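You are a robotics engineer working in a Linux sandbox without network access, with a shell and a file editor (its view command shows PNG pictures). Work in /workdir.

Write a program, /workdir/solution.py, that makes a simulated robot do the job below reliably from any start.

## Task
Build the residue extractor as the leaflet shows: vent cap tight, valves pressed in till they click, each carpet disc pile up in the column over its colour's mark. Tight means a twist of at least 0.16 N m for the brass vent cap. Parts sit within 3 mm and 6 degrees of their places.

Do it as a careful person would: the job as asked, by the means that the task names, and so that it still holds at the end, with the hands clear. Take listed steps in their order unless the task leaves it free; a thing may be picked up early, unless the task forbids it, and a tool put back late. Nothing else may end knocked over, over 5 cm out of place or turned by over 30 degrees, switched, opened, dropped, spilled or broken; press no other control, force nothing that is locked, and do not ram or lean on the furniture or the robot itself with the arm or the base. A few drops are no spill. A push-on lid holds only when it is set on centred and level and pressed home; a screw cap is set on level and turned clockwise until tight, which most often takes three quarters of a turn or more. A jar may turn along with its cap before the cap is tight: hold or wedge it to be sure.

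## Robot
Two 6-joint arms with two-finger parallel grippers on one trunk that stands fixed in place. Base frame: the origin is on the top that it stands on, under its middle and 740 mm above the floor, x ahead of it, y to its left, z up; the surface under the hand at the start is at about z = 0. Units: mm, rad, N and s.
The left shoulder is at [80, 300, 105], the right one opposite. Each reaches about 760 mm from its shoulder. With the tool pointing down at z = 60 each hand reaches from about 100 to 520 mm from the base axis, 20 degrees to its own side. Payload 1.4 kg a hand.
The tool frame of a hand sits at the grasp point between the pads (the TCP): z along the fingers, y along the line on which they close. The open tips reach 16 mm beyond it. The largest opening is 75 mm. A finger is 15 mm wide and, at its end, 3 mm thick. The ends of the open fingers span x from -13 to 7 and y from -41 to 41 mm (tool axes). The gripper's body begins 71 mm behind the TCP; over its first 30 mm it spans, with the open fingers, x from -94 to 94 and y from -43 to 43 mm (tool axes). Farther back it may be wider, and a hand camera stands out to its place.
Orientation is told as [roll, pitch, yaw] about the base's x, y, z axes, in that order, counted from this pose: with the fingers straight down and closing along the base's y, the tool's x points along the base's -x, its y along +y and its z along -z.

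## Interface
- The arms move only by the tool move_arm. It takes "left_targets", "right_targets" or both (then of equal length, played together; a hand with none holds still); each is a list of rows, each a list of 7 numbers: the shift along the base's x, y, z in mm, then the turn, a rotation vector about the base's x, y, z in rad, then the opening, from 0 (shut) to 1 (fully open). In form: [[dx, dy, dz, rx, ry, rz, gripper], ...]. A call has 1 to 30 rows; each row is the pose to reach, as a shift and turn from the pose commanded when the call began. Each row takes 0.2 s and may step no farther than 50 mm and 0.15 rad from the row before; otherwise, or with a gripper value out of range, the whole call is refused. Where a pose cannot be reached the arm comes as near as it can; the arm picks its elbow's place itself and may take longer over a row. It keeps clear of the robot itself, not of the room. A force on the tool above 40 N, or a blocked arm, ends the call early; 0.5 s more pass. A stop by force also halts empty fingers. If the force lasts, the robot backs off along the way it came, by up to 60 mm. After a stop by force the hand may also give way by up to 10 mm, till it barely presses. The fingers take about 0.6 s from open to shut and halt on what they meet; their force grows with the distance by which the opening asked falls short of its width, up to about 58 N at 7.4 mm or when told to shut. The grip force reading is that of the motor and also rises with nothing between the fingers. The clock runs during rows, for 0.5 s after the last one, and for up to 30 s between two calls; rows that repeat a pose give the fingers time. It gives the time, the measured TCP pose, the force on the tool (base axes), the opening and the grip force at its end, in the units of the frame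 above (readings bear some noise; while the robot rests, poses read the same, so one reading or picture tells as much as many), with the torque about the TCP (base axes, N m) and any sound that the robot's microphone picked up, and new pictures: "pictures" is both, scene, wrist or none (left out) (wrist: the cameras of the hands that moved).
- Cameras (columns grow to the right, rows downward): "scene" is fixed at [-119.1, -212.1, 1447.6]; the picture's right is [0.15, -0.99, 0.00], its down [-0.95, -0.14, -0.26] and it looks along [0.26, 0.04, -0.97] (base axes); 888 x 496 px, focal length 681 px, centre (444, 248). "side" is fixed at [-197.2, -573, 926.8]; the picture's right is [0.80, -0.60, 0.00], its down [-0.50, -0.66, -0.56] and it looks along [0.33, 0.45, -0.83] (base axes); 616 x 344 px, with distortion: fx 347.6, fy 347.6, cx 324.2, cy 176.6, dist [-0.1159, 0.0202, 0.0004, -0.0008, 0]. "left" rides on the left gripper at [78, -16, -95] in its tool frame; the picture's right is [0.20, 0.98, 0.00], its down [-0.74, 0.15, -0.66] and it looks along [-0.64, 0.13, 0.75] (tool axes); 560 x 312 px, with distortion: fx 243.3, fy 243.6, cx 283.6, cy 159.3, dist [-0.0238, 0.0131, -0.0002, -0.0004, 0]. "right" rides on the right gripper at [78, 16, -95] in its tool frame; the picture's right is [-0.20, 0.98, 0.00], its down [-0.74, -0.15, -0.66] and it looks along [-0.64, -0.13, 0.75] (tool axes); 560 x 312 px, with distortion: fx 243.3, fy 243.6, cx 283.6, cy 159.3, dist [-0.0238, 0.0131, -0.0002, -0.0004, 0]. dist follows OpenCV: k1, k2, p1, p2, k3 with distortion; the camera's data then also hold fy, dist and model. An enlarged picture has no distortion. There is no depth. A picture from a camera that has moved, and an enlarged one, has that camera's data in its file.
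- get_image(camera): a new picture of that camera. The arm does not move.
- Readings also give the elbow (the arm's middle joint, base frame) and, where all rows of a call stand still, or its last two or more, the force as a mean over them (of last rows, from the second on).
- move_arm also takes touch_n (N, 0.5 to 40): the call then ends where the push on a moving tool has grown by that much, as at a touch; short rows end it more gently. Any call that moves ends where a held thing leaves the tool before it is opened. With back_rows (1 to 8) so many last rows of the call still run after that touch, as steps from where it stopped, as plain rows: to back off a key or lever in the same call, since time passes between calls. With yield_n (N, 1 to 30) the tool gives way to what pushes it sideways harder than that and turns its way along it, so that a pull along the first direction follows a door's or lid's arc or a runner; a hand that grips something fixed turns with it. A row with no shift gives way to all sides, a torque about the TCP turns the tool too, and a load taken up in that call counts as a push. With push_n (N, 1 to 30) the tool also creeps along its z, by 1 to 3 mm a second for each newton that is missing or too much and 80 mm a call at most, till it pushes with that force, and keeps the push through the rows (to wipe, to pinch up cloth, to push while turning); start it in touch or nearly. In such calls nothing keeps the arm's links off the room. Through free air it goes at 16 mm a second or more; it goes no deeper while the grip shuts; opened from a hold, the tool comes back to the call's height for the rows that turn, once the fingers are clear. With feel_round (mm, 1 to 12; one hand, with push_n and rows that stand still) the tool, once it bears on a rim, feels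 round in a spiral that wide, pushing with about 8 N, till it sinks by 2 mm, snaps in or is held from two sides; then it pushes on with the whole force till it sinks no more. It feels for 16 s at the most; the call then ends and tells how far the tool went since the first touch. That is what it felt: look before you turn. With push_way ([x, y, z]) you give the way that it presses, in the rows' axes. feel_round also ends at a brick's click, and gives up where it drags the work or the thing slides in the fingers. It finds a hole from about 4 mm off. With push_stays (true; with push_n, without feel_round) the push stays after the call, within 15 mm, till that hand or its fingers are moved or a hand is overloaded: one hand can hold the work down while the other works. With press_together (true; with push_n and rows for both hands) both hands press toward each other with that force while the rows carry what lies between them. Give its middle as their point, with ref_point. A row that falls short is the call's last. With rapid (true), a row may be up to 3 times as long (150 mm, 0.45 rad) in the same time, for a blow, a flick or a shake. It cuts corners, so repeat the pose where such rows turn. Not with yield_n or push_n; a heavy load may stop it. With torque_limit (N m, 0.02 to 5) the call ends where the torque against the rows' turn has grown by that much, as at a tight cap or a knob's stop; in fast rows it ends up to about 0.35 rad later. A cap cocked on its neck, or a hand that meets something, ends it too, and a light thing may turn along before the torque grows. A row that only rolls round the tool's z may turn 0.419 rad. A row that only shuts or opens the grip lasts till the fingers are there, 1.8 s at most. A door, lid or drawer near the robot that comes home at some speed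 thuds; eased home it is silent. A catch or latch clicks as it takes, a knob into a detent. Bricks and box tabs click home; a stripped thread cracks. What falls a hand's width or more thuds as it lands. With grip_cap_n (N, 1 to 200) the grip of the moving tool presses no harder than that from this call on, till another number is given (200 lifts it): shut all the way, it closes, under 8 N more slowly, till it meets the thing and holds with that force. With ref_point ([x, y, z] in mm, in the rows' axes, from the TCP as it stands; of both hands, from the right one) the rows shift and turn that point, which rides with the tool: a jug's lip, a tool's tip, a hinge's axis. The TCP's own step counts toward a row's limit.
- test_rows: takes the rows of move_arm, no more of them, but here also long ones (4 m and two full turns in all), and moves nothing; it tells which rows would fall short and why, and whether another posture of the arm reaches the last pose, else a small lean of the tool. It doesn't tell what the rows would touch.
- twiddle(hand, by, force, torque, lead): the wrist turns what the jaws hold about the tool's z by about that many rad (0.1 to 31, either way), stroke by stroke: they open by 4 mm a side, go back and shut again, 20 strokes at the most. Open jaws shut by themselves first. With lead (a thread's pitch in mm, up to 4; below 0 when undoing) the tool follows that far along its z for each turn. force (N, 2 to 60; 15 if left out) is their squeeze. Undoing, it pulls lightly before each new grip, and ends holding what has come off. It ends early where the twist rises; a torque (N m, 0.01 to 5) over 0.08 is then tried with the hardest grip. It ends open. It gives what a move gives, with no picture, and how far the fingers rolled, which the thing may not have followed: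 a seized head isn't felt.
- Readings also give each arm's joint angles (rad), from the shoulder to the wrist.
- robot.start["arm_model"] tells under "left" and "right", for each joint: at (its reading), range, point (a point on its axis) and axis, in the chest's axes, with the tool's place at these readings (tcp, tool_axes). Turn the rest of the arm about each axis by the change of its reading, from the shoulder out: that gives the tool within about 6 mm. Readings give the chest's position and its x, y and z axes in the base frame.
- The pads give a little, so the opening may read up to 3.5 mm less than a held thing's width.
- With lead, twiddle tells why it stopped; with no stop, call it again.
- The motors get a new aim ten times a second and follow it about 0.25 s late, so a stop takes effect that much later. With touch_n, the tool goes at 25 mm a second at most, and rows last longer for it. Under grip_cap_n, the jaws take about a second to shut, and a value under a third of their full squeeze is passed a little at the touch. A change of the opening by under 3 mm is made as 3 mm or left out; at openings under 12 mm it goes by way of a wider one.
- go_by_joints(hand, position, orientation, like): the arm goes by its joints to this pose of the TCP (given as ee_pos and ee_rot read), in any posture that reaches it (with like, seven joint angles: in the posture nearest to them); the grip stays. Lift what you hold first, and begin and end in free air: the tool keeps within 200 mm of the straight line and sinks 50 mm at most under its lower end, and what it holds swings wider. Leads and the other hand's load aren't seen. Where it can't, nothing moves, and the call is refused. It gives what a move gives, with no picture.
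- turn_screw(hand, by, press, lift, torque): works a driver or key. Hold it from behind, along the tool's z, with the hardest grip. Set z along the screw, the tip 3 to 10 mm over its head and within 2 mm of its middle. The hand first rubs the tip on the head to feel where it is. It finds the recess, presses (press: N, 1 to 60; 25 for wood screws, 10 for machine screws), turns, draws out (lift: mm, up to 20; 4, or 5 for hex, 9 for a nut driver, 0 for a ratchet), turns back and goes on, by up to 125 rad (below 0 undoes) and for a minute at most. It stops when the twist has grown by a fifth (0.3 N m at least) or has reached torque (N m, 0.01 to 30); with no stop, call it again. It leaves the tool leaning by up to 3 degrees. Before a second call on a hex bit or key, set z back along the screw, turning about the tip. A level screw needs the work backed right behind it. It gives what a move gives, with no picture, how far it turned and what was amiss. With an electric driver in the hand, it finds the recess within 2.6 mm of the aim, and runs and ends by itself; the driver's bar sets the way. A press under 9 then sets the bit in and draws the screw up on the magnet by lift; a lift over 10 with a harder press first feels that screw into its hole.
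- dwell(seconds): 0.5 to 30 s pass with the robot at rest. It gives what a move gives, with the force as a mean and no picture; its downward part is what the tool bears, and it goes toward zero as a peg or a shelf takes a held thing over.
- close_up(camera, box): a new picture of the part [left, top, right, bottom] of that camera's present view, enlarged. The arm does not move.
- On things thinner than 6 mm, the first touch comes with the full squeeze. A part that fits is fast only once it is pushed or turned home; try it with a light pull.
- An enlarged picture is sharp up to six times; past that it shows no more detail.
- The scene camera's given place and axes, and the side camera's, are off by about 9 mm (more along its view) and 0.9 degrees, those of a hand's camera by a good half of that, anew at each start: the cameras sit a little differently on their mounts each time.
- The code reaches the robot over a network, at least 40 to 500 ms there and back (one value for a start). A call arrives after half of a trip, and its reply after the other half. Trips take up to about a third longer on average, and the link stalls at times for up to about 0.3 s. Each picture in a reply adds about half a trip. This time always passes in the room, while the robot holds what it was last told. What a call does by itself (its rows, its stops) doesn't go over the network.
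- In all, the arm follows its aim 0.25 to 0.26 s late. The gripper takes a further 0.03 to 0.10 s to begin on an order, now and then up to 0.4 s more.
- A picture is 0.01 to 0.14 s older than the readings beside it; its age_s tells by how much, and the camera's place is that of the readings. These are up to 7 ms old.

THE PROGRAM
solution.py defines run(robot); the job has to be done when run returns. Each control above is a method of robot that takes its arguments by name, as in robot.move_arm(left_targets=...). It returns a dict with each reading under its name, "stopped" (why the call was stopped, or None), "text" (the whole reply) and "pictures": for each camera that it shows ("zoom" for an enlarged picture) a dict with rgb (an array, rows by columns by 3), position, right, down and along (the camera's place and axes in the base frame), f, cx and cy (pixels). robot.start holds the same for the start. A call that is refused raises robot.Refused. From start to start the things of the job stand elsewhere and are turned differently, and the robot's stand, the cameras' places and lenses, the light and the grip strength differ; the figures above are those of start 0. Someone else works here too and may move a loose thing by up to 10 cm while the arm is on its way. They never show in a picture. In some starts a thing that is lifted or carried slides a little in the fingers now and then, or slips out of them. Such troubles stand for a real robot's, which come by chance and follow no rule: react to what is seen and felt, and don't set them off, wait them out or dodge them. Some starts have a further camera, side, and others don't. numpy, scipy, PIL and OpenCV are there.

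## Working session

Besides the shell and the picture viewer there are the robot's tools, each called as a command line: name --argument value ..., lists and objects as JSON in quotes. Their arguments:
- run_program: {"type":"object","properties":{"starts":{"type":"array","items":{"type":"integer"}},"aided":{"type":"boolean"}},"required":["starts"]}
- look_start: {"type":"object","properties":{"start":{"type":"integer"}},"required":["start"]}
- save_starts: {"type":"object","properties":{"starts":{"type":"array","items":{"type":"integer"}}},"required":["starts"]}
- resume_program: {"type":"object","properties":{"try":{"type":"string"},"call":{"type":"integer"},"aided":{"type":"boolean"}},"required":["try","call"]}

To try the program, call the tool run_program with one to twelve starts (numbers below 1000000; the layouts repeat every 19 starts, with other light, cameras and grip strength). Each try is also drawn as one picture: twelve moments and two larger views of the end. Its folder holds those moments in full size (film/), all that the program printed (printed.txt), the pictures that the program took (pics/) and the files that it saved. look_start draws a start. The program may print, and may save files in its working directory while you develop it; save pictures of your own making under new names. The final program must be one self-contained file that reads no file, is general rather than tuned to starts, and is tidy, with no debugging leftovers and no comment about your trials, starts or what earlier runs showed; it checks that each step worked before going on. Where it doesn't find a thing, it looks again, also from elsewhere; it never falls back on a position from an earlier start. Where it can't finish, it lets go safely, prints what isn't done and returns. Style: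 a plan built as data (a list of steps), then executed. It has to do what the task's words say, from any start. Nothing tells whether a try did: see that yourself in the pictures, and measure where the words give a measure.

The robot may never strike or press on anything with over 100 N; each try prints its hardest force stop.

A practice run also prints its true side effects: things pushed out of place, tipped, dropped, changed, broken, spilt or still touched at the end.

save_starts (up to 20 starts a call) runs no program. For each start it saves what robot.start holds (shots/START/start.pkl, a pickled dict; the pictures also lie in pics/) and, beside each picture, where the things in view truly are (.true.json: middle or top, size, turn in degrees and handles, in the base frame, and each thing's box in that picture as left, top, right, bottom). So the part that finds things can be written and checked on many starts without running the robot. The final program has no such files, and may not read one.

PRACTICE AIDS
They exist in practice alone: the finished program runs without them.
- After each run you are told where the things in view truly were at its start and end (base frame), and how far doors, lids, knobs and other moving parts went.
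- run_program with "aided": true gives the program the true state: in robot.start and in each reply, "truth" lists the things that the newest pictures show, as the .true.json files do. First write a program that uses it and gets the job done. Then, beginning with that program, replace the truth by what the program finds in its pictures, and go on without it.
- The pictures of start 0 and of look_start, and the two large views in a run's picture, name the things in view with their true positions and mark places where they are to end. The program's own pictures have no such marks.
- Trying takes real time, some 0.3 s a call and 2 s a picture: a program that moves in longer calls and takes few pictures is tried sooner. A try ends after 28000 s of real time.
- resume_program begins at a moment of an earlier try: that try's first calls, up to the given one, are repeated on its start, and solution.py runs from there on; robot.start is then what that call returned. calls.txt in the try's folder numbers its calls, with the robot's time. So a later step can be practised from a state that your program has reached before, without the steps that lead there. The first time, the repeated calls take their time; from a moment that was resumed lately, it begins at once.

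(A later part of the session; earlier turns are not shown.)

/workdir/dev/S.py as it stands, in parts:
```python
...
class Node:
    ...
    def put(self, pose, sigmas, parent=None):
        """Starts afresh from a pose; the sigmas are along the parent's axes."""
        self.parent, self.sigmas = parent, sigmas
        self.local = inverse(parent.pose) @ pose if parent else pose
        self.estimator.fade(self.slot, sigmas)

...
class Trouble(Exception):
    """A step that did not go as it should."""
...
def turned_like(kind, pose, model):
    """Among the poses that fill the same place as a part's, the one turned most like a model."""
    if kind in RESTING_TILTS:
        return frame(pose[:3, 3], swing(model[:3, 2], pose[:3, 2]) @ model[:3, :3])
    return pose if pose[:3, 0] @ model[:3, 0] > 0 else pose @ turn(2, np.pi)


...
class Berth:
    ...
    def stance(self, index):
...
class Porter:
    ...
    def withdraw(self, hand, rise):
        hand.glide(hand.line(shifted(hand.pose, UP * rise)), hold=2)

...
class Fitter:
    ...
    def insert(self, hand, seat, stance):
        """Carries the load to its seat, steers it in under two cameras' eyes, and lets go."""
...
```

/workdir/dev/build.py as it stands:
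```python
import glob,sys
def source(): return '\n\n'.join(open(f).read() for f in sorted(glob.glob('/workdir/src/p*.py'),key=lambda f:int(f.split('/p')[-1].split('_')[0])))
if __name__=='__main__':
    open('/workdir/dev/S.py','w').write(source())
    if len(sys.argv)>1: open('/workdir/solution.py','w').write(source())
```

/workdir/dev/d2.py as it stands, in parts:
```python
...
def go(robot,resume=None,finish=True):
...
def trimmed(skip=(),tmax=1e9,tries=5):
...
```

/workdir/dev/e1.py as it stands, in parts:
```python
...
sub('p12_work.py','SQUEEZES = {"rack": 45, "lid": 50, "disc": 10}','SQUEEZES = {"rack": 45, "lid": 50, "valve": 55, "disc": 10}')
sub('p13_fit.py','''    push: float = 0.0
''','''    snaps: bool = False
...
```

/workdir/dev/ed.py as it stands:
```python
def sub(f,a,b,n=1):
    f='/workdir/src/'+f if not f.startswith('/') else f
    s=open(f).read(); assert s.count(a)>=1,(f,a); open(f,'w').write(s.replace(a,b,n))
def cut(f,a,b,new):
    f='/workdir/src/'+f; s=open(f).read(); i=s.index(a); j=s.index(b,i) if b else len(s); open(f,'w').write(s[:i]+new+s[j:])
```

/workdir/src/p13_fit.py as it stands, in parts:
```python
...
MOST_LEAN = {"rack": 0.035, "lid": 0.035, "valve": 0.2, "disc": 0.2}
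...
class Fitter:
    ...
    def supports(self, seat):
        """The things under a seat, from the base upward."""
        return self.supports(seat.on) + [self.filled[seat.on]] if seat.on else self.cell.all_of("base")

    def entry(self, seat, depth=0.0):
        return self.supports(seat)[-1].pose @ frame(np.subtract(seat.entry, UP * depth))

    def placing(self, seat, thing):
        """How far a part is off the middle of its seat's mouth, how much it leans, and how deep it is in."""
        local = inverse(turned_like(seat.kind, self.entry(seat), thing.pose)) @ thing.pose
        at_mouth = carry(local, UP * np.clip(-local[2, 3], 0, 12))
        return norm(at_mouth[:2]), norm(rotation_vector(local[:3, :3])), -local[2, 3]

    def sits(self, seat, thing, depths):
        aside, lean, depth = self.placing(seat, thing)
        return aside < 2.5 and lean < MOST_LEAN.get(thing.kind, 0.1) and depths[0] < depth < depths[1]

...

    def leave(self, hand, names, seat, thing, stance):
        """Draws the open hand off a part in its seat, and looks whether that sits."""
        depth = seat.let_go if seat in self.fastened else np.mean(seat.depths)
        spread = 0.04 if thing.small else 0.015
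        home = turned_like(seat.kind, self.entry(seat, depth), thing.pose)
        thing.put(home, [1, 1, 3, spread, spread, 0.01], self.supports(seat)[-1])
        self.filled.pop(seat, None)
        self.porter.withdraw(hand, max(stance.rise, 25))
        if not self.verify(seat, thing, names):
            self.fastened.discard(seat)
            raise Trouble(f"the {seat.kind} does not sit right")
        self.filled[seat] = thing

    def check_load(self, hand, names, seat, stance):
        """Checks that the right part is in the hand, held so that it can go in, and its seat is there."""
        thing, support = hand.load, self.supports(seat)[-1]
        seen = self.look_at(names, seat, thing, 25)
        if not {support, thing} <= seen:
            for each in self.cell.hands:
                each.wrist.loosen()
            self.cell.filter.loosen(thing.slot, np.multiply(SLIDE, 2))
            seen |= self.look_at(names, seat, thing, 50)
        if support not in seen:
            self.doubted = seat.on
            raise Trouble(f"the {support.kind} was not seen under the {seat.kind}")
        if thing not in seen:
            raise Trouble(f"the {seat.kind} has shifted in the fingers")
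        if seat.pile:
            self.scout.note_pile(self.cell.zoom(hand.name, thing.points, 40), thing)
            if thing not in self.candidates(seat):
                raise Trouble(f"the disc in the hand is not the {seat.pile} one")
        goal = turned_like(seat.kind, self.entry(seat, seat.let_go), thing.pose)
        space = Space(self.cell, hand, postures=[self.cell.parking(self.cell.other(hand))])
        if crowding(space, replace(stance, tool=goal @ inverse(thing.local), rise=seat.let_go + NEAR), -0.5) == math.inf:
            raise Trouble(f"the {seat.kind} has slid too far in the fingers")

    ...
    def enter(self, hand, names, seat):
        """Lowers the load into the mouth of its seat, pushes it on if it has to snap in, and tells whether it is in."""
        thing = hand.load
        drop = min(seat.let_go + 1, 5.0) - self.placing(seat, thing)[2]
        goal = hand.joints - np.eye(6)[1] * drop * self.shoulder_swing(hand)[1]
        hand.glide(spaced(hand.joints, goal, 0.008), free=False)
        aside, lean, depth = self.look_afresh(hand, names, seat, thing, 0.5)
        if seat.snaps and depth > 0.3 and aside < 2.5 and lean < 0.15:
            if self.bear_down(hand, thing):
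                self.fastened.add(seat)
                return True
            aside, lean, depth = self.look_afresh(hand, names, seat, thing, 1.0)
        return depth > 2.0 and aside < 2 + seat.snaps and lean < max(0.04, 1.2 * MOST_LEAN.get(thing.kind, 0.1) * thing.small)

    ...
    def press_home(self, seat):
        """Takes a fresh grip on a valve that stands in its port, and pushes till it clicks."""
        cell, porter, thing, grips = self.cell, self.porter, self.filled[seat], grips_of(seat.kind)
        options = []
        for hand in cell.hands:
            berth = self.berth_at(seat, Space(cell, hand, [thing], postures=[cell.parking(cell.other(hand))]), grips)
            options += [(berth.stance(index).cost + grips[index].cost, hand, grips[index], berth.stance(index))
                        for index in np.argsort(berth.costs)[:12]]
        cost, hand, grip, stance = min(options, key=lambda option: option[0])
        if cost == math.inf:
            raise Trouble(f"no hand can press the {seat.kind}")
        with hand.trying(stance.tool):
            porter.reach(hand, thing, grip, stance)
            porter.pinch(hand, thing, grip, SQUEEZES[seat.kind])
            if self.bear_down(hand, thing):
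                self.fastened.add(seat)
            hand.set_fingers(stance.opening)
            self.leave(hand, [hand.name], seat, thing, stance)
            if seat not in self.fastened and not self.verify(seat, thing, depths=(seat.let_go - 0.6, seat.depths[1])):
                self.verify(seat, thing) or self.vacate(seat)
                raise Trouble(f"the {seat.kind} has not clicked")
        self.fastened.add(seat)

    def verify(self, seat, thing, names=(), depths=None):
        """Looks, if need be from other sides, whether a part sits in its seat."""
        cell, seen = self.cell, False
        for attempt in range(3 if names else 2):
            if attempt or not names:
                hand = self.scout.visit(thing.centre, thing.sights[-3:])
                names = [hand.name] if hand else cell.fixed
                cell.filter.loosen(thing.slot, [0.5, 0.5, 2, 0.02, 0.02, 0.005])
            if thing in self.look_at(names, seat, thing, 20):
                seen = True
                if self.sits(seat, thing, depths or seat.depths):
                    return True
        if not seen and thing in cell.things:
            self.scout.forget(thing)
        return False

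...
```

```bash
cd /workdir/dev; python - <<'E'
from ed import sub,cut
f='p13_fit.py'
cut(f,'    def leave','    def check_load','''    def leave(self, hand, names, seat, thing, stance):
        """Draws the open hand off a part in its seat and, unless it has clicked, looks whether it sits."""
        clicked, sigmas = seat in self.fastened, [0.5, 0.5, 3, 0.04, 0.04, 0.01] if thing.small else [1, 1, 3, 0.015, 0.015, 0.01]
        home = turned_like(seat.kind, self.entry(seat, seat.let_go if clicked else np.mean(seat.depths)), thing.pose)
        thing.put(home, np.minimum(sigmas, 0.5) if clicked else sigmas, self.supports(seat)[-1])
        self.filled.pop(seat, None)
        if clicked:
            self.filled[seat] = thing
        self.porter.withdraw(hand, max(stance.rise, 25))
        if not clicked and not self.verify(seat, thing, names):
            raise Trouble(f"the {seat.kind} does not sit right")
        self.filled[seat] = thing

''')
cut(f,'            if seat not in self.fastened and not self.verify','                raise Trouble(f"the {seat.kind} has not','''            if self.placing(seat, thing)[2] < seat.let_go - 0.6:
''')
sub(f,'''        return depth > 2.0 and aside < 2 + seat.snaps and lean < max(0.04, 1.2 * MOST_LEAN.get(thing.kind, 0.1) * thing.small)''',
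'''        return depth > 2.0 and aside < 2 + seat.snaps and lean < 1.2 * MOST_LEAN.get(thing.kind, 0.1)''')
sub(f,'''                if self.sits(seat, thing, depths or seat.depths):''','''                if self.sits(seat, thing, depths or seat.depths):''')
E
python build.py; ls -d ../runs/*/scout.pkl | tr '\n' ' '; time python t50.py $(ls -d ../runs/*/scout.pkl | cut -d/ -f3) 2>&1 | cut -c1-420
```

```text
../runs/016_start114/scout.pkl ../runs/016_start116/scout.pkl ../runs/016_start118/scout.pkl ../runs/016_start121/scout.pkl ../runs/016_start124/scout.pkl ../runs/016_start131/scout.pkl ../runs/017_start190/scout.pkl ../runs/017_start191/scout.pkl ../runs/017_start192/scout.pkl ../runs/017_start193/scout.pkl ../runs/017_start194/scout.pkl ../runs/017_start197/scout.pkl ../runs/017_start199/scout.pkl ../runs/017_start200/scout.pkl ../runs/017_start201/scout.pkl ../runs/017_start204/scout.pkl ../runs/017_start207/scout.pkl ../runs/017_start208/scout.pkl /workdir/runs/016_start114self.berth_at, seat))
  File "/workdir/dev/S.py", line 2265, in __init__
    self.spaces = [self.space(hand, things if len(things) == 1 else ()) for hand in cell.hands]
                   ~~~~~~~~~~^^^^^^^^^^^^^^^^^^^^^^^^^^^^^^^^^^^^^^^^^^
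  File "/workdir/dev/S.py", line 2271, in space
    return Space(self.cell, hand, without, postures=[self.cell.parking(self.cell.other(hand))])
                                                     ~~~~~~~~~~~~~~~~~^^^^^^^^^^^^^^^^^^^^^^^
  File "/workdir/dev/S.py", line 1722, in parking
    if self.room.clearance(arm_balls(hand.side, joints, FULL_OPENING)) > 25:
       ^^^^^^^^^
AttributeError: 'Cell' object has no attribute 'room'. Did you mean: 'zoom'?

/workdir/runs/016_start116self.berth_at, seat))
  File "/workdir/dev/S.py", line 2265, in __init__
    self.spaces = [self.space(hand, things if len(things) == 1 else ()) for hand in cell.hands]
                   ~~~~~~~~~~^^^^^^^^^^^^^^^^^^^^^^^^^^^^^^^^^^^^^^^^^^
  File "/workdir/dev/S.py", line 2271, in space
    return Space(self.cell, hand, without, postures=[self.cell.parking(self.cell.other(hand))])
                                                     ~~~~~~~~~~~~~~~~~^^^^^^^^^^^^^^^^^^^^^^^
  File "/workdir/dev/S.py", line 1722, in parking
    if self.room.clearance(arm_balls(hand.side, joints, FULL_OPENING)) > 25:
       ^^^^^^^^^
AttributeError: 'Cell' object has no attribute 'room'. Did you mean: 'zoom'?

/workdir/runs/016_start118self.berth_at, seat))
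  File "/workdir/dev/S.py", line 2265, in __init__
    self.spaces = [self.space(hand, things if len(things) == 1 else ()) for hand in cell.hands]
                   ~~~~~~~~~~^^^^^^^^^^^^^^^^^^^^^^^^^^^^^^^^^^^^^^^^^^
  File "/workdir/dev/S.py", line 2271, in space
    return Space(self.cell, hand, without, postures=[self.cell.parking(self.cell.other(hand))])
                                                     ~~~~~~~~~~~~~~~~~^^^^^^^^^^^^^^^^^^^^^^^
  File "/workdir/dev/S.py", line 1722, in parking
    if self.room.clearance(arm_balls(hand.side, joints, FULL_OPENING)) > 25:
       ^^^^^^^^^
AttributeError: 'Cell' object has no attribute 'room'. Did you mean: 'zoom'?

/workdir/runs/016_start121self.berth_at, seat))
  File "/workdir/dev/S.py", line 2265, in __init__
    self.spaces = [self.space(hand, things if len(things) == 1 else ()) for hand in cell.hands]
                   ~~~~~~~~~~^^^^^^^^^^^^^^^^^^^^^^^^^^^^^^^^^^^^^^^^^^
  File "/workdir/dev/S.py", line 2271, in space
    return Space(self.cell, hand, without, postures=[self.cell.parking(self.cell.other(hand))])
                                                     ~~~~~~~~~~~~~~~~~^^^^^^^^^^^^^^^^^^^^^^^
  File "/workdir/dev/S.py", line 1722, in parking
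    if self.room.clearance(arm_balls(hand.side, joints, FULL_OPENING)) > 25:
       ^^^^^^^^^
AttributeError: 'Cell' object has no attribute 'room'. Did you mean: 'zoom'?

/workdir/runs/016_start124),d.split('/')[-1]+f' L{int(d.split("start")[1])%19}')
                ~~~^^^^^^^^^^^^^^^^^^^^^^^^^^^^^^^^^^^^^^^^^^^^^^^^^^^^^^^^^^^^^
  File "/workdir/dev/t50.py", line 47, in dry
    t=(F.candidates(st.seat) or [Thing(c.filter,st.seat.kind,np.eye(4),[1]*6)])[0]; t.put(F.entry(st.seat,np.mean(st.seat.depths)),[1]*6,F.supports(st.seat)[-1]); F.filled[st.seat]=t
                                                                                          ~~~~~~~^^^^^^^^^^^^^^^^^^^^^^^^^^^^^^^^^
  File "/workdir/dev/S.py", line 2546, in entry
    return self.supports(seat)[-1].pose @ frame(np.subtract(seat.entry, UP * depth))
           ~~~~~~~~~~~~~~~~~~~^^^^
IndexError: list index out of range

/workdir/runs/016_start131),d.split('/')[-1]+f' L{int(d.split("start")[1])%19}')
                ~~~^^^^^^^^^^^^^^^^^^^^^^^^^^^^^^^^^^^^^^^^^^^^^^^^^^^^^^^^^^^^^
  File "/workdir/dev/t50.py", line 47, in dry
    t=(F.candidates(st.seat) or [Thing(c.filter,st.seat.kind,np.eye(4),[1]*6)])[0]; t.put(F.entry(st.seat,np.mean(st.seat.depths)),[1]*6,F.supports(st.seat)[-1]); F.filled[st.seat]=t
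                                                                                          ~~~~~~~^^^^^^^^^^^^^^^^^^^^^^^^^^^^^^^^^
  File "/workdir/dev/S.py", line 2546, in entry
    return self.supports(seat)[-1].pose @ frame(np.subtract(seat.entry, UP * depth))
           ~~~~~~~~~~~~~~~~~~~^^^^
IndexError: list index out of range

017_start190 L0 trips 19 tests 25 cpu 12 capR40:0.0+0.0 stroke26 [R0:0.0] racR16:0.0+0.1 viaR16:0.0+0.1 viaL24:0.0+0.2 viaR24:0.0+0.2 viaR16:0.0+0.1 lidR8:0.1+0.1 valL56:0.4+0.9 valL80:0.0+2.3 valL~112:0.1+0.1 valL56:0.2+1.1 
   !!set valve 4 into its port: no valve was found []
 [R24:0.1] colR32:0.0+0.0 colL40:0.0+0.1 colL40:0.0+0.1 colL48:0.0+2.2 disR24:0.0+1.9 disR24:0.2+1.9 disR24:0.0+1.9 disR24:0.0+1.9
017_start191 L1 trips 20 tests 214 cpu 19 capL32:0.4+0.0 stroke26 [R0:0.0] racR32:0.1+0.3 viaL16:0.0+0.1 viaR16:0.0+0.2 viaR24:0.0+0.3 viaR16:0.2+0.1 lidR16:0.1+0.0 valR56:0.2+0.9 valL72:0.1+1.9 valL64:0.9+1.5 valR~104:0.2+0.0 valR56:0.2+1.0 colL32:0.1+0.0 colL32:0.0+0.1 colR32:0.0+0.1 colL40:0.0+0.3 disR24:0.0+2.0 disR24:0.1+1.9 disR32:0.2+2.7 disR24:0.0+1.9
017_start192 L2 trips 21 tests 174 cpu 32 capR16:0.2+0.0 stroke26 [R0:0.0] racR16:0.0+0.0 viaR16:0.0+0.1 viaR8:0.0+0.6 viaR16:0.0+0.7 viaR8:0.1+0.6 lidR0:0.0+0.2 valR80:0.1+3.0 valL~96:0.1+0.0 valL56:0.1+1.1 valR~96:0.0+0.1 valR56:0.2+1.3 valR48:1.6+1.7 colR32:0.0+0.0 colL64:0.0+0.7 colR24:0.0+2.3 colR32:0.0+1.2 disR24:0.0+1.9 disR24:0.4+2.0 disR24:0.0+2.0 disR24:0.0+1.9
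017_start193 L3 trips 21 tests 170 cpu 22 capL48:0.0+0.1 stroke26 [R0:0.0] racR16:0.0+0.0 viaR16:0.0+0.1 viaR16:0.0+0.2 viaR24:0.0+0.2 viaR16:0.0+0.1 lidR8:0.1+0.1 valR64:0.0+2.5 valL88:0.5+2.6 valR72:0.4+2.9 valL~96:0.0+0.1 valR56:0.1+1.0 colR32:0.0+0.0 colL40:0.1+0.1 colL40:0.1+0.1 colR40:0.0+0.2 disR~136:1.0+1.8 disL96:0.0+2.9 disR24:0.1+1.9 disR24:0.1+1.9 disR24:0.1+1.9
017_start194 L4 trips 21 tests 390 cpu 55 capR16:0.0+0.0 stroke26 [R0:0.0] racR24:0.0+0.0 viaR16:0.0+0.1 viaR8:0.0+0.6 viaR8:0.0+0.5 viaL~64:2.2+0.8 viaR16:0.0+0.1 lidR0:0.1+0.3 valR48:0.1+1.9 valR48:0.3+1.9 valR~96:0.0+0.1 valR56:0.1+1.3 valR72:0.0+2.8 colR40:0.0+0.0 colL64:0.0+0.7 colL72:0.1+1.3 colL~72:0.3+0.1 colR56:0.1+2.2 disR24:0.0+2.0 
   !!put the yellow disc into its column: no way was found to bring a disc to its place ['disc@[143,-383,6]']
 disR24:0.0+2.0 disR24:0.1+2.0
017_start197 L7 trips 21 tests 80 cpu 14 capR24:0.0+0.0 stroke26 [R0:0.0] racL24:0.0+0.1 viaR24:0.0+0.2 viaL16:0.0+0.3 viaR16:0.0+0.3 viaL24:0.0+0.2 lidL40:0.0+0.1 valL56:0.4+0.9 valL48:0.3+1.9 valL56:0.2+2.4 valL~96:0.4+0.1 valR56:0.1+0.9 colL32:0.0+0.0 colL32:0.0+0.1 colL32:0.0+0.1 colL~32:0.5+0.5 colR48:0.2+0.2 disL40:0.0+2.3 disR24:0.0+2.0 disR24:0.0+1.9 disR24:0.1+1.9
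017_start199 L9 trips 19 tests 63 cpu 12 capR16:0.0+0.0 stroke26 [R0:0.0] racR16:0.0+0.1 viaR16:0.0+0.1 viaL24:0.0+0.2 viaR24:0.0+0.2 viaR16:0.0+0.1 lidR8:0.1+0.1 valL56:0.1+0.9 valL64:0.2+1.7 valL72:0.5+2.0 valR80:0.5+2.5 colR32:0.0+0.0 colL32:0.0+0.1 colL40:0.0+0.0 colR40:0.0+0.2 disR24:0.3+1.9 disR24:0.1+1.9 disR24:0.1+1.9 disR24:0.0+1.9
017_start200 L10 trips 21 tests 208 cpu 77 capL~136:0.0+1.4 capL72:0.1+0.4 stroke26 [R0:0.0] racR16:0.0+0.0 viaR16:0.0+0.1 viaL40:0.0+0.2 viaR16:0.0+0.4 colL~64:0.1+0.0 colL~64:0.0+0.0 
   !!put vial 4 into the rack: no way was found to bring a vial to its place ['vial@[124,-131,11]']
 lidR8:0.1+0.1 valL72:0.1+1.8 valL56:0.1+2.4 valR~88:2.0+0.0 valL56:0.2+1.1 
   !!set valve 4 into its port: no valve was found []
 [R24:0.1] colL40:0.0+0.0 colL48:0.0+0.1 colL56:0.1+0.4 colL~72:0.0+0.1 
   !!put column 4 into its valve: no way was found to bring a column to its place ['column@[60,120,11]']
 
   !!put the blue disc into its column: no way was found to bring a disc to its place ['disc@[256,-437,7]']
 disR24:0.0+1.9 disR~8:0.0+0.0 disR24:0.0+1.9 disR24:0.0+1.9
017_start201 L11 trips 24 tests 444 cpu 41 capR8:0.1+0.2 stroke26 [R0:0.0] racR24:0.0+0.0 viaR16:0.0+0.1 viaR8:0.0+0.6 viaR8:0.0+0.5 viaR~56:0.9+0.0 viaR16:0.0+0.1 lidR8:0.1+0.3 valR72:0.3+2.2 valR~80:0.0+0.0 valL56:0.1+1.1 valL~104:0.1+0.1 valR56:0.2+1.3 valR~88:0.6+0.1 valR56:0.2+2.3 colR32:0.1+0.0 colL64:0.1+0.7 colR48:0.0+0.9 colR32:0.0+1.2 disR24:0.3+2.0 disR32:0.3+2.2 disR24:0.1+2.0 disR~16:0.1+0.0 disR24:0.0+1
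017_start204 L14 trips 24 tests 348 cpu 50 capL~144:0.2+1.2 capR56:0.2+0.1 stroke26 [R0:0.0] racR24:0.0+0.0 viaR24:0.0+0.3 viaR8:0.0+1.5 viaR8:0.0+0.7 viaR24:0.0+0.3 lidR0:0.1+0.3 valR64:0.5+1.7 valL64:1.0+1.7 valL~80:0.2+0.1 valR56:0.1+1.2 valL~72:1.2+0.0 valR56:0.2+1.2 colR40:0.0+0.0 colL64:0.0+0.7 colL~56:0.0+0.0 colL72:0.0+1.4 colL~56:0.0+0.4 colR56:0.1+1.2 disR24:0.0+2.0 disR24:0.2+2.0 disR24:0.0+2.0 disR24:0.0+
017_start207 L17 trips 18 tests 24 cpu 25 capR~136:0.1+1.4 capR56:0.1+0.1 stroke18 [R24:0.0] racR24:0.0+0.0 viaR16:0.0+0.1 viaR24:0.0+0.2 viaR32:0.1+0.6 
   !!put vial 4 into the rack: no way was found to bring a vial to its place ['vial@[759,-435,28]']
 
   !!put the lid on: no way was found to bring a lid to its place ['lid@[637,-201,21]']
 valL72:0.1+1.8 valR72:0.1+1.7 valR80:0.4+2.1 valR~96:0.7+0.1 valR56:0.1+1.0 colR32:0.0+0.0 colR40:0.0+0.4 colR48:0.0+0.3 colR64:0.0+2.6 disR40:0.1+2.3 disR24:0.0+1.9 disR24:0.1+2.0 
   !!put the green disc into its column: no way was found to bring a disc to its place ['disc@[731,-336,14]']

017_start208 L18 trips 22 tests 246 cpu 33 capL~136:0.1+1.7 capR72:0.2+1.1 stroke26 [R0:0.0] racR16:0.0+0.1 viaR16:0.0+0.1 viaR16:0.0+0.2 viaR24:0.0+0.2 viaR16:0.0+0.1 lidR8:0.1+0.1 valL72:0.1+1.8 valL~96:0.0+0.1 valR72:0.2+2.0 valL~96:0.1+0.1 valL56:0.1+1.1 valR40:2.3+1.4 colL32:0.0+0.0 colL40:0.0+0.1 colL40:0.0+0.1 colL40:0.5+0.3 disR24:0.0+1.9 disR24:0.0+1.9 disR24:0.1+1.9 disR24:0.0+1.9
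real	3m27.328s
user	6m32.254s
sys	0m0.429s
```

```bash
cd /workdir; cat > solution.py <<'E'
import sys; sys.path.insert(0,'/workdir/dev')
import d2
d2.S.MOST_TROUBLES=14; d2.trimmed((),3200,5)
def run(robot): d2.go(robot)
E
df -h /workdir | tail -1; du -sh runs
```

```text
/dev/vda        252G  9.9G   72G  13% /
8.0G	runs
```

run_program --starts '[247,248,249,250,252,253,254,255]'

```text
start 247: the program ran to its end; ended at 3247 s after 2464 calls; force stops 0; side effects: none; picture: runs/026_start247/film.png
truly, at the start (base frame, mm): orange vial rack middle [435.0, -8.0, 31.0], turned -83.0 degrees; white extractor lid middle [452.0, -270.0, 21.0], turned -80.0 degrees; collecting vial middle [157.0, -217.0, 28.0], turned -144.0 degrees; filter column middle [489.0, 264.0, 34.0], turned -159.0 degrees; blue carpet disc middle [206.0, -507.0, 7.0], turned -50.0 degrees; collecting vial middle [134.0, -425.0, 28.0], turned 143.0 degrees; filter column middle [402.0, 263.0, 34.0], turned 126.0 degrees; yellow carpet disc middle [401.0, -402.0, 10.0], turned -180.0 degrees; collecting vial middle [139.0, -99.0, 28.0], turned 180.0 degrees; filter column middle [222.0, 36.0, 34.0], turned -166.0 degrees; red carpet disc middle [454.0, -411.0, 7.0], turned -65.0 degrees; collecting vial middle [244.0, -337.0, 28.0], turned -111.0 degrees; filter column middle [95.0, 114.0, 34.0], turned 6.0 degrees; green carpet disc middle [420.0, -458.0, 7.0], turned 37.0 degrees; teal flow valve middle [179.0, -35.0, 10.0], turned -144.0 degrees; teal flow valve middle [318.0, 69.0, 10.0], turned -85.0 degrees
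truly, at the end (base frame, mm): orange vial rack middle [289.0, -111.0, 46.0], turned -90.0 degrees; white extractor lid middle [290.0, -110.0, 101.0], turned 90.0 degrees; filter column middle [489.0, 264.0, 34.0], turned -159.0 degrees; blue carpet disc middle [206.0, -507.0, 7.0], turned -50.0 degrees; filter column middle [402.0, 263.0, 34.0], turned 126.0 degrees; yellow carpet disc middle [401.0, -402.0, 10.0], turned -180.0 degrees; filter column middle [291.0, -131.0, 164.0], turned -166.0 degrees; red carpet disc middle [454.0, -411.0, 7.0], turned -65.0 degrees; filter column middle [290.0, -169.0, 164.0], turned -54.0 degrees; green carpet disc middle [420.0, -458.0, 7.0], turned 37.0 degrees; teal flow valve middle [290.0, -170.0, 127.0], turned 118.0 degrees; teal flow valve middle [290.0, -130.0, 127.0], turned 152.0 degrees; teal flow valve middle [290.0, -90.0, 127.0], turned -177.0 degrees; teal flow valve middle [248.0, 36.0, 9.0], turned -91.0 degrees; brass vent cap middle [290.0, -250.0, 89.0], turned -51.0 degrees; disc stand middle [290.0, -430.0, 9.0], turned -90.0 degrees
Trouble: the left arm did not get where it was sent
Trouble: the left arm did not get where it was sent
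Trouble: the valve is no longer where it was
Trouble: the valve is no longer where it was
Trouble: the valve is no longer where it was
Trouble: no valve was found
Trouble: no valve was found
SKIP set valve 4 into its port
Not done: put column 3 into its valve; put the blue disc into its column; put the yellow disc into its column; put the red disc into its column

start 248: the program ran to its end; ended at 3076 s after 2120 calls; force stops 0; side effects: none; picture: runs/026_start248/film.png
truly, at the start (base frame, mm): orange vial rack middle [410.0, 114.0, 31.0], turned 180.0 degrees; white extractor lid middle [419.0, -110.0, 21.0], turned 100.0 degrees; collecting vial middle [130.0, -394.0, 28.0], turned 101.0 degrees; filter column middle [158.0, 196.0, 34.0], turned 11.0 degrees; blue carpet disc middle [448.0, -434.0, 7.0], turned 69.0 degrees; collecting vial middle [170.0, -91.0, 28.0], turned 49.0 degrees; filter column middle [379.0, 254.0, 42.0], turned 3.0 degrees; yellow carpet disc middle [134.0, -163.0, 7.0], turned -53.0 degrees; collecting vial middle [287.0, -278.0, 28.0], turned 35.0 degrees; filter column middle [290.0, 343.0, 34.0], turned 121.0 degrees; red carpet disc middle [143.0, -348.0, 7.0], turned -48.0 degrees; collecting vial middle [456.0, -343.0, 28.0], turned 161.0 degrees; filter column middle [432.0, 38.0, 34.0], turned 137.0 degrees; green carpet disc middle [433.0, -243.0, 7.0], turned -98.0 degrees; teal flow valve middle [149.0, 14.0, 10.0], turned 5.0 degrees; teal flow valve middle [161.0, 267.0, 10.0], turned 85.0 degrees
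truly, at the end (base frame, mm): orange vial rack middle [289.0, -60.0, 46.0], turned 90.0 degrees; white extractor lid middle [290.0, -60.0, 101.0], turned 90.0 degrees; collecting vial middle [290.0, -120.0, 47.0], turned -172.0 degrees; filter column middle [290.0, -39.0, 164.0], turned 16.0 degrees; blue carpet disc middle [291.0, -119.0, 195.0], turned 125.0 degrees; collecting vial middle [290.0, 0.0, 47.0], turned 31.0 degrees; filter column middle [291.0, 0.0, 164.0], turned -45.0 degrees; yellow carpet disc middle [291.0, -80.0, 195.0], turned -37.0 degrees; collecting vial middle [290.0, -80.0, 47.0], turned 128.0 degrees; filter column middle [291.0, -120.0, 164.0], turned 41.0 degrees; red carpet disc middle [290.0, -39.0, 195.0], turned 164.0 degrees; filter column middle [291.0, -80.0, 164.0], turned 156.0 degrees; green carpet disc middle [291.0, 0.0, 195.0], turned -55.0 degrees; teal flow valve middle [290.0, -40.0, 127.0], turned 119.0 degrees; teal flow valve middle [291.0, 0.0, 127.0], turned 95.0 degrees; teal flow valve middle [290.0, -80.0, 127.0], turned -166.0 degrees
Trouble: the cap does not get tight
Trouble: the cap does not get tight
Trouble: the cap does not get tight
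Trouble: the left arm did not get where it was sent
Trouble: the left arm did not get where it was sent
Trouble: the disc would not go in
The extractor is built.

start 249: the program ran to its end; ended at 2124 s after 1890 calls; force stops 0; side effects: none; picture: runs/026_start249/film.png
truly, at the start (base frame, mm): orange vial rack middle [410.0, -238.0, 31.0], turned 82.0 degrees; white extractor lid middle [237.0, -538.0, 21.0], turned 179.0 degrees; collecting vial middle [188.0, -310.0, 28.0], turned -87.0 degrees; filter column middle [139.0, -23.0, 34.0], turned 78.0 degrees; blue carpet disc middle [186.0, -720.0, 7.0], turned 176.0 degrees; collecting vial middle [122.0, -234.0, 28.0], turned 43.0 degrees; filter column middle [140.0, -133.0, 34.0], turned -167.0 degrees; yellow carpet disc middle [362.0, -465.0, 7.0], turned 147.0 degrees; collecting vial middle [98.0, -640.0, 28.0], turned -83.0 degrees; filter column middle [315.0, 72.0, 34.0], turned -168.0 degrees; red carpet disc middle [487.0, -557.0, 7.0], turned -175.0 degrees; collecting vial middle [276.0, -683.0, 28.0], turned -32.0 degrees; filter column middle [479.0, 22.0, 34.0], turned -60.0 degrees; green carpet disc middle [446.0, -417.0, 7.0], turned 75.0 degrees; teal flow valve middle [199.0, -72.0, 11.0], turned -90.0 degrees; teal flow valve middle [110.0, 41.0, 10.0], turned 119.0 degrees
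truly, at the end (base frame, mm): orange vial rack middle [290.0, -310.0, 46.0], turned 90.0 degrees; white extractor lid middle [291.0, -310.0, 101.0], turned 90.0 degrees; filter column middle [291.0, -250.0, 164.0], turned 19.0 degrees; blue carpet disc middle [291.0, -250.0, 195.0], turned -87.0 degrees; filter column middle [292.0, -371.0, 164.0], turned 50.0 degrees; yellow carpet disc middle [292.0, -290.0, 195.0], turned 86.0 degrees; filter column middle [291.0, -290.0, 164.0], turned 159.0 degrees; red carpet disc middle [292.0, -330.0, 195.0], turned -163.0 degrees; filter column middle [291.0, -330.0, 164.0], turned -75.0 degrees; green carpet disc middle [293.0, -372.0, 195.0], turned 110.0 degrees; teal flow valve middle [291.0, -370.0, 127.0], turned 92.0 degrees; teal flow valve middle [291.0, -290.0, 127.0], turned -119.0 degrees; teal flow valve middle [291.0, -330.0, 127.0], turned -147.0 degrees; teal flow valve middle [291.0, -250.0, 127.0], turned 150.0 degrees; brass vent cap middle [290.0, -450.0, 89.0], turned 83.0 degrees; residue extractor middle [278.0, -340.0, 46.0], turned -90.0 degrees
Trouble: the left arm cannot keep to a straight line
Trouble: the disc is no longer where it was
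Trouble: the disc is no longer where it was
The extractor is built.

start 250: the program ran to its end; ended at 1979 s after 2017 calls; force stops 0; side effects: none; picture: runs/026_start250/film.png
truly, at the start (base frame, mm): orange vial rack middle [378.0, -32.0, 31.0], turned -90.0 degrees; white extractor lid middle [425.0, -286.0, 21.0], turned -97.0 degrees; collecting vial middle [508.0, -495.0, 28.0], turned -108.0 degrees; filter column middle [230.0, 280.0, 34.0], turned -66.0 degrees; blue carpet disc middle [410.0, -442.0, 7.0], turned 85.0 degrees; collecting vial middle [121.0, -144.0, 28.0], turned -136.0 degrees; filter column middle [450.0, 74.0, 34.0], turned -19.0 degrees; yellow carpet disc middle [161.0, -423.0, 7.0], turned 132.0 degrees; collecting vial middle [503.0, -447.0, 28.0], turned 130.0 degrees; filter column middle [87.0, -2.0, 34.0], turned 123.0 degrees; red carpet disc middle [147.0, -471.0, 7.0], turned -155.0 degrees; collecting vial middle [444.0, -122.0, 28.0], turned 71.0 degrees; filter column middle [212.0, 118.0, 42.0], turned 98.0 degrees; green carpet disc middle [202.0, -393.0, 7.0], turned 66.0 degrees; teal flow valve middle [308.0, 259.0, 10.0], turned 128.0 degrees; teal flow valve middle [134.0, 201.0, 10.0], turned -168.0 degrees
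truly, at the end (base frame, mm): orange vial rack middle [289.0, -111.0, 46.0], turned -90.0 degrees; white extractor lid middle [290.0, -110.0, 101.0], turned -90.0 degrees; filter column middle [290.0, -50.0, 164.0], turned -158.0 degrees; blue carpet disc middle [291.0, -171.0, 195.0], turned -84.0 degrees; filter column middle [291.0, -170.0, 164.0], turned -27.0 degrees; yellow carpet disc middle [291.0, -130.0, 195.0], turned 170.0 degrees; collecting vial middle [290.0, -51.0, 47.0], turned -128.0 degrees; filter column middle [290.0, -130.0, 164.0], turned 180.0 degrees; red carpet disc middle [291.0, -91.0, 195.0], turned -4.0 degrees; filter column middle [291.0, -90.0, 164.0], turned 97.0 degrees; green carpet disc middle [290.0, -50.0, 195.0], turned -163.0 degrees; teal flow valve middle [290.0, -90.0, 127.0], turned -178.0 degrees; teal flow valve middle [291.0, -50.0, 127.0], turned -19.0 degrees; teal flow valve middle [290.0, -130.0, 127.0], turned 134.0 degrees; teal flow valve middle [290.0, -170.0, 127.0], turned 165.0 degrees; brass vent cap middle [290.0, -250.0, 89.0], turned -149.0 degrees
Trouble: the cap would not go in
Trouble: the rack is no longer where it was
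Trouble: the fingers have missed the valve
Trouble: the right arm did not get where it was sent
Trouble: no free path for the right arm
Trouble: the left arm cannot keep to a straight line
Trouble: the fingers did not close on the disc as they should
Trouble: the fingers did not close on the disc as they should
SKIP put the blue disc into its column
The extractor is built.

start 252: the program ran to its end; ended at 2010 s after 1700 calls; force stops 0; side effects: none; picture: runs/026_start252/film.png
truly, at the start (base frame, mm): orange vial rack middle [415.0, 59.0, 31.0], turned -97.0 degrees; white extractor lid middle [431.0, -175.0, 21.0], turned -90.0 degrees; collecting vial middle [146.0, 67.0, 28.0], turned 130.0 degrees; filter column middle [249.0, 389.0, 34.0], turned 35.0 degrees; blue carpet disc middle [131.0, -77.0, 7.0], turned -13.0 degrees; collecting vial middle [33.0, -111.0, 28.0], turned 158.0 degrees; filter column middle [524.0, 270.0, 34.0], turned -41.0 degrees; yellow carpet disc middle [383.0, -380.0, 7.0], turned 119.0 degrees; collecting vial middle [348.0, -218.0, 28.0], turned 95.0 degrees; filter column middle [343.0, 348.0, 34.0], turned -126.0 degrees; red carpet disc middle [335.0, -400.0, 7.0], turned 117.0 degrees; collecting vial middle [156.0, -168.0, 28.0], turned -28.0 degrees; filter column middle [149.0, 249.0, 34.0], turned -107.0 degrees; green carpet disc middle [361.0, -143.0, 7.0], turned -59.0 degrees; teal flow valve middle [310.0, 418.0, 10.0], turned 48.0 degrees; teal flow valve middle [483.0, 57.0, 10.0], turned -7.0 degrees
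truly, at the end (base frame, mm): orange vial rack middle [289.0, -11.0, 46.0], turned -90.0 degrees; white extractor lid middle [289.0, -9.0, 101.0], turned -90.0 degrees; collecting vial middle [289.0, 9.0, 47.0], turned 146.0 degrees; filter column middle [289.0, 11.0, 164.0], turned -82.0 degrees; blue carpet disc middle [290.0, -69.0, 195.0], turned -29.0 degrees; collecting vial middle [289.0, -31.0, 47.0], turned 172.0 degrees; filter column middle [289.0, -70.0, 164.0], turned -102.0 degrees; yellow carpet disc middle [290.0, -29.0, 195.0], turned 180.0 degrees; collecting vial middle [289.0, 49.0, 47.0], turned 93.0 degrees; filter column middle [289.0, -29.0, 164.0], turned 158.0 degrees; red carpet disc middle [289.0, 11.0, 195.0], turned 170.0 degrees; collecting vial middle [156.0, -168.0, 28.0], turned -28.0 degrees; filter column middle [289.0, 51.0, 164.0], turned -107.0 degrees; green carpet disc middle [290.0, 51.0, 195.0], turned -104.0 degrees; teal flow valve middle [289.0, -29.0, 127.0], turned 120.0 degrees; teal flow valve middle [289.0, 51.0, 127.0], turned 170.0 degrees
Trouble: no way was found to bring a vial to its place
Trouble: no way was found to bring a vial to its place
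Trouble: no way was found to bring a vial to its place
Trouble: no way was found to bring a vial to its place
Trouble: no way was found to bring a vial to its place
SKIP put vial 4 into the rack
Trouble: the fingers have missed the column
The extractor is built.

start 253: the program ran to its end; ended at 1842 s after 1551 calls; force stops 0; side effects: none; picture: runs/026_start253/film.png
truly, at the start (base frame, mm): orange vial rack middle [441.0, 31.0, 31.0], turned -89.0 degrees; white extractor lid middle [435.0, -205.0, 21.0], turned -90.0 degrees; collecting vial middle [462.0, -440.0, 28.0], turned 56.0 degrees; filter column middle [230.0, 265.0, 34.0], turned 102.0 degrees; blue carpet disc middle [269.0, -347.0, 7.0], turned 78.0 degrees; collecting vial middle [244.0, -289.0, 28.0], turned 169.0 degrees; filter column middle [211.0, 146.0, 42.0], turned 37.0 degrees; yellow carpet disc middle [179.0, -428.0, 7.0], turned 100.0 degrees; collecting vial middle [309.0, -269.0, 28.0], turned -101.0 degrees; filter column middle [375.0, -28.0, 34.0], turned 25.0 degrees; red carpet disc middle [156.0, -363.0, 7.0], turned -30.0 degrees; collecting vial middle [428.0, -351.0, 28.0], turned 2.0 degrees; filter column middle [145.0, 126.0, 42.0], turned -72.0 degrees; green carpet disc middle [175.0, -144.0, 7.0], turned -128.0 degrees; teal flow valve middle [485.0, 200.0, 10.0], turned 170.0 degrees; teal flow valve middle [130.0, -110.0, 10.0], turned 75.0 degrees
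truly, at the end (base frame, mm): orange vial rack middle [289.0, -61.0, 46.0], turned -90.0 degrees; white extractor lid middle [290.0, -61.0, 101.0], turned -90.0 degrees; collecting vial middle [289.0, -41.0, 47.0], turned 160.0 degrees; filter column middle [290.0, 0.0, 164.0], turned 24.0 degrees; blue carpet disc middle [292.0, -120.0, 195.0], turned -163.0 degrees; collecting vial middle [290.0, -1.0, 47.0], turned -87.0 degrees; filter column middle [291.0, -40.0, 164.0], turned 35.0 degrees; yellow carpet disc middle [291.0, -81.0, 195.0], turned -145.0 degrees; filter column middle [291.0, -121.0, 164.0], turned 68.0 degrees; red carpet disc middle [291.0, -40.0, 195.0], turned -1.0 degrees; collecting vial middle [290.0, -122.0, 47.0], turned 104.0 degrees; filter column middle [291.0, -80.0, 164.0], turned -73.0 degrees; green carpet disc middle [290.0, 0.0, 195.0], turned -86.0 degrees; teal flow valve middle [290.0, 0.0, 127.0], turned 100.0 degrees; teal flow valve middle [291.0, -120.0, 127.0], turned -105.0 degrees; teal flow valve middle [290.0, -80.0, 127.0], turned 120.0 degrees
Trouble: the cap would not go in
Trouble: the lid is no longer where it was
Trouble: no free path for the right arm
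Trouble: the column is no longer where it was
Trouble: the fingers have missed the column
The extractor is built.

start 254: the program ran to its end; ended at 3248 s after 2563 calls; force stops 0; side effects: none; picture: runs/026_start254/film.png
truly, at the start (base frame, mm): orange vial rack middle [446.0, 66.0, 31.0], turned -86.0 degrees; white extractor lid middle [421.0, -144.0, 21.0], turned -71.0 degrees; collecting vial middle [133.0, -193.0, 28.0], turned -26.0 degrees; filter column middle [466.0, 276.0, 34.0], turned -139.0 degrees; blue carpet disc middle [283.0, -282.0, 7.0], turned 171.0 degrees; collecting vial middle [184.0, -95.0, 28.0], turned 171.0 degrees; filter column middle [370.0, 344.0, 34.0], turned -167.0 degrees; yellow carpet disc middle [313.0, -424.0, 7.0], turned 170.0 degrees; collecting vial middle [465.0, -342.0, 28.0], turned -37.0 degrees; filter column middle [155.0, 352.0, 34.0], turned 23.0 degrees; red carpet disc middle [224.0, -366.0, 11.0], turned -107.0 degrees; collecting vial middle [466.0, -406.0, 28.0], turned -50.0 degrees; filter column middle [210.0, 374.0, 34.0], turned 157.0 degrees; green carpet disc middle [180.0, -190.0, 7.0], turned 35.0 degrees; teal flow valve middle [573.0, 314.0, 10.0], turned 105.0 degrees; teal flow valve middle [149.0, 164.0, 10.0], turned -176.0 degrees
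truly, at the end (base frame, mm): orange vial rack middle [289.0, -11.0, 46.0], turned -90.0 degrees; white extractor lid middle [290.0, -10.0, 101.0], turned -90.0 degrees; filter column middle [290.0, -70.0, 164.0], turned 160.0 degrees; blue carpet disc middle [290.0, -71.0, 195.0], turned -151.0 degrees; collecting vial middle [289.0, 49.0, 47.0], turned 150.0 degrees; filter column middle [291.0, 10.0, 164.0], turned 120.0 degrees; yellow carpet disc middle [291.0, -30.0, 195.0], turned -117.0 degrees; collecting vial middle [288.0, -71.0, 47.0], turned 53.0 degrees; filter column middle [290.0, 50.0, 164.0], turned -7.0 degrees; red carpet disc middle [279.0, -243.0, 7.0], turned 49.0 degrees; collecting vial middle [288.0, 9.0, 47.0], turned 54.0 degrees; filter column middle [290.0, -30.0, 164.0], turned 38.0 degrees; green carpet disc middle [180.0, -190.0, 7.0], turned 35.0 degrees; teal flow valve middle [290.0, -70.0, 127.0], turned 121.0 degrees; teal flow valve middle [290.0, 10.0, 127.0], turned 169.0 degrees; teal flow valve middle [290.0, -30.0, 127.0], turned 104.0 degrees
Trouble: the rack would not go in
Trouble: the fingers have missed the rack
Trouble: the lid is no longer where it was
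Trouble: the lid would not go in
Trouble: the valve is no longer where it was
Trouble: the column would not go in
Trouble: the right arm cannot keep to a straight line
Trouble: the right arm did not get where it was sent
Trouble: the right arm did not get where it was sent
Trouble: the disc would not go in
Trouble: the disc would not go in
Trouble: the disc would not go in
SKIP put the red disc into its column
Not done: put the green disc into its column

start 255: the program ran to its end; ended at 1925 s after 2592 calls; force stops 0; side effects: none; picture: runs/026_start255/film.png
truly, at the start (base frame, mm): orange vial rack middle [437.0, -26.0, 31.0], turned -93.0 degrees; white extractor lid middle [435.0, -255.0, 21.0], turned -90.0 degrees; collecting vial middle [133.0, 16.0, 28.0], turned 56.0 degrees; filter column middle [187.0, 57.0, 34.0], turned -22.0 degrees; blue carpet disc middle [409.0, -479.0, 7.0], turned 37.0 degrees; collecting vial middle [540.0, -438.0, 28.0], turned 14.0 degrees; filter column middle [317.0, 61.0, 34.0], turned -161.0 degrees; yellow carpet disc middle [134.0, -286.0, 7.0], turned 165.0 degrees; collecting vial middle [368.0, -182.0, 28.0], turned -164.0 degrees; filter column middle [126.0, 202.0, 34.0], turned 21.0 degrees; red carpet disc middle [162.0, -401.0, 7.0], turned -133.0 degrees; collecting vial middle [248.0, -326.0, 28.0], turned -26.0 degrees; filter column middle [508.0, 131.0, 34.0], turned -87.0 degrees; green carpet disc middle [197.0, -213.0, 7.0], turned 5.0 degrees; teal flow valve middle [373.0, -57.0, 10.0], turned 178.0 degrees; teal flow valve middle [546.0, 240.0, 10.0], turned -49.0 degrees
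truly, at the end (base frame, mm): orange vial rack middle [289.0, -111.0, 46.0], turned -90.0 degrees; white extractor lid middle [290.0, -110.0, 101.0], turned -90.0 degrees; collecting vial middle [289.0, -50.0, 47.0], turned 40.0 degrees; filter column middle [291.0, -170.0, 164.0], turned -66.0 degrees; blue carpet disc middle [291.0, -169.0, 195.0], turned 96.0 degrees; collecting vial middle [289.0, -132.0, 47.0], turned 117.0 degrees; filter column middle [291.0, -130.0, 164.0], turned -175.0 degrees; yellow carpet disc middle [139.0, -340.0, 7.0], turned 169.0 degrees; collecting vial middle [289.0, -171.0, 47.0], turned -173.0 degrees; filter column middle [126.0, 202.0, 34.0], turned 21.0 degrees; red carpet disc middle [151.0, -3.0, 7.0], turned -59.0 degrees; collecting vial middle [288.0, -91.0, 47.0], turned 97.0 degrees; filter column middle [290.0, -90.0, 164.0], turned -132.0 degrees; green carpet disc middle [197.0, -213.0, 7.0], turned 5.0 degrees; teal flow valve middle [373.0, -57.0, 10.0], turned 178.0 degrees; teal flow valve middle [290.0, -130.0, 127.0], turned -87.0 degrees
Trouble: the fingers did not close on the valve as they should
Trouble: the valve is no longer where it was
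Trouble: there is no room for the fingers at the valve
Trouble: no way was found to bring a valve to its place
Trouble: no way was found to bring a valve to its place
Trouble: no way was found to bring a valve to its place
Trouble: no way was found to bring a valve to its place
Trouble: no way was found to bring a valve to its place
SKIP set valve 4 into its port
Trouble: there is no room for the fingers at the disc
Trouble: the disc is no longer where it was
Trouble: no way was found to bring a disc to its place
Trouble: there is no room for the fingers at the disc
SKIP put the yellow disc into its column
Trouble: the disc would not go in
Trouble: the disc would not go in
Not done: put the red disc into its column
```

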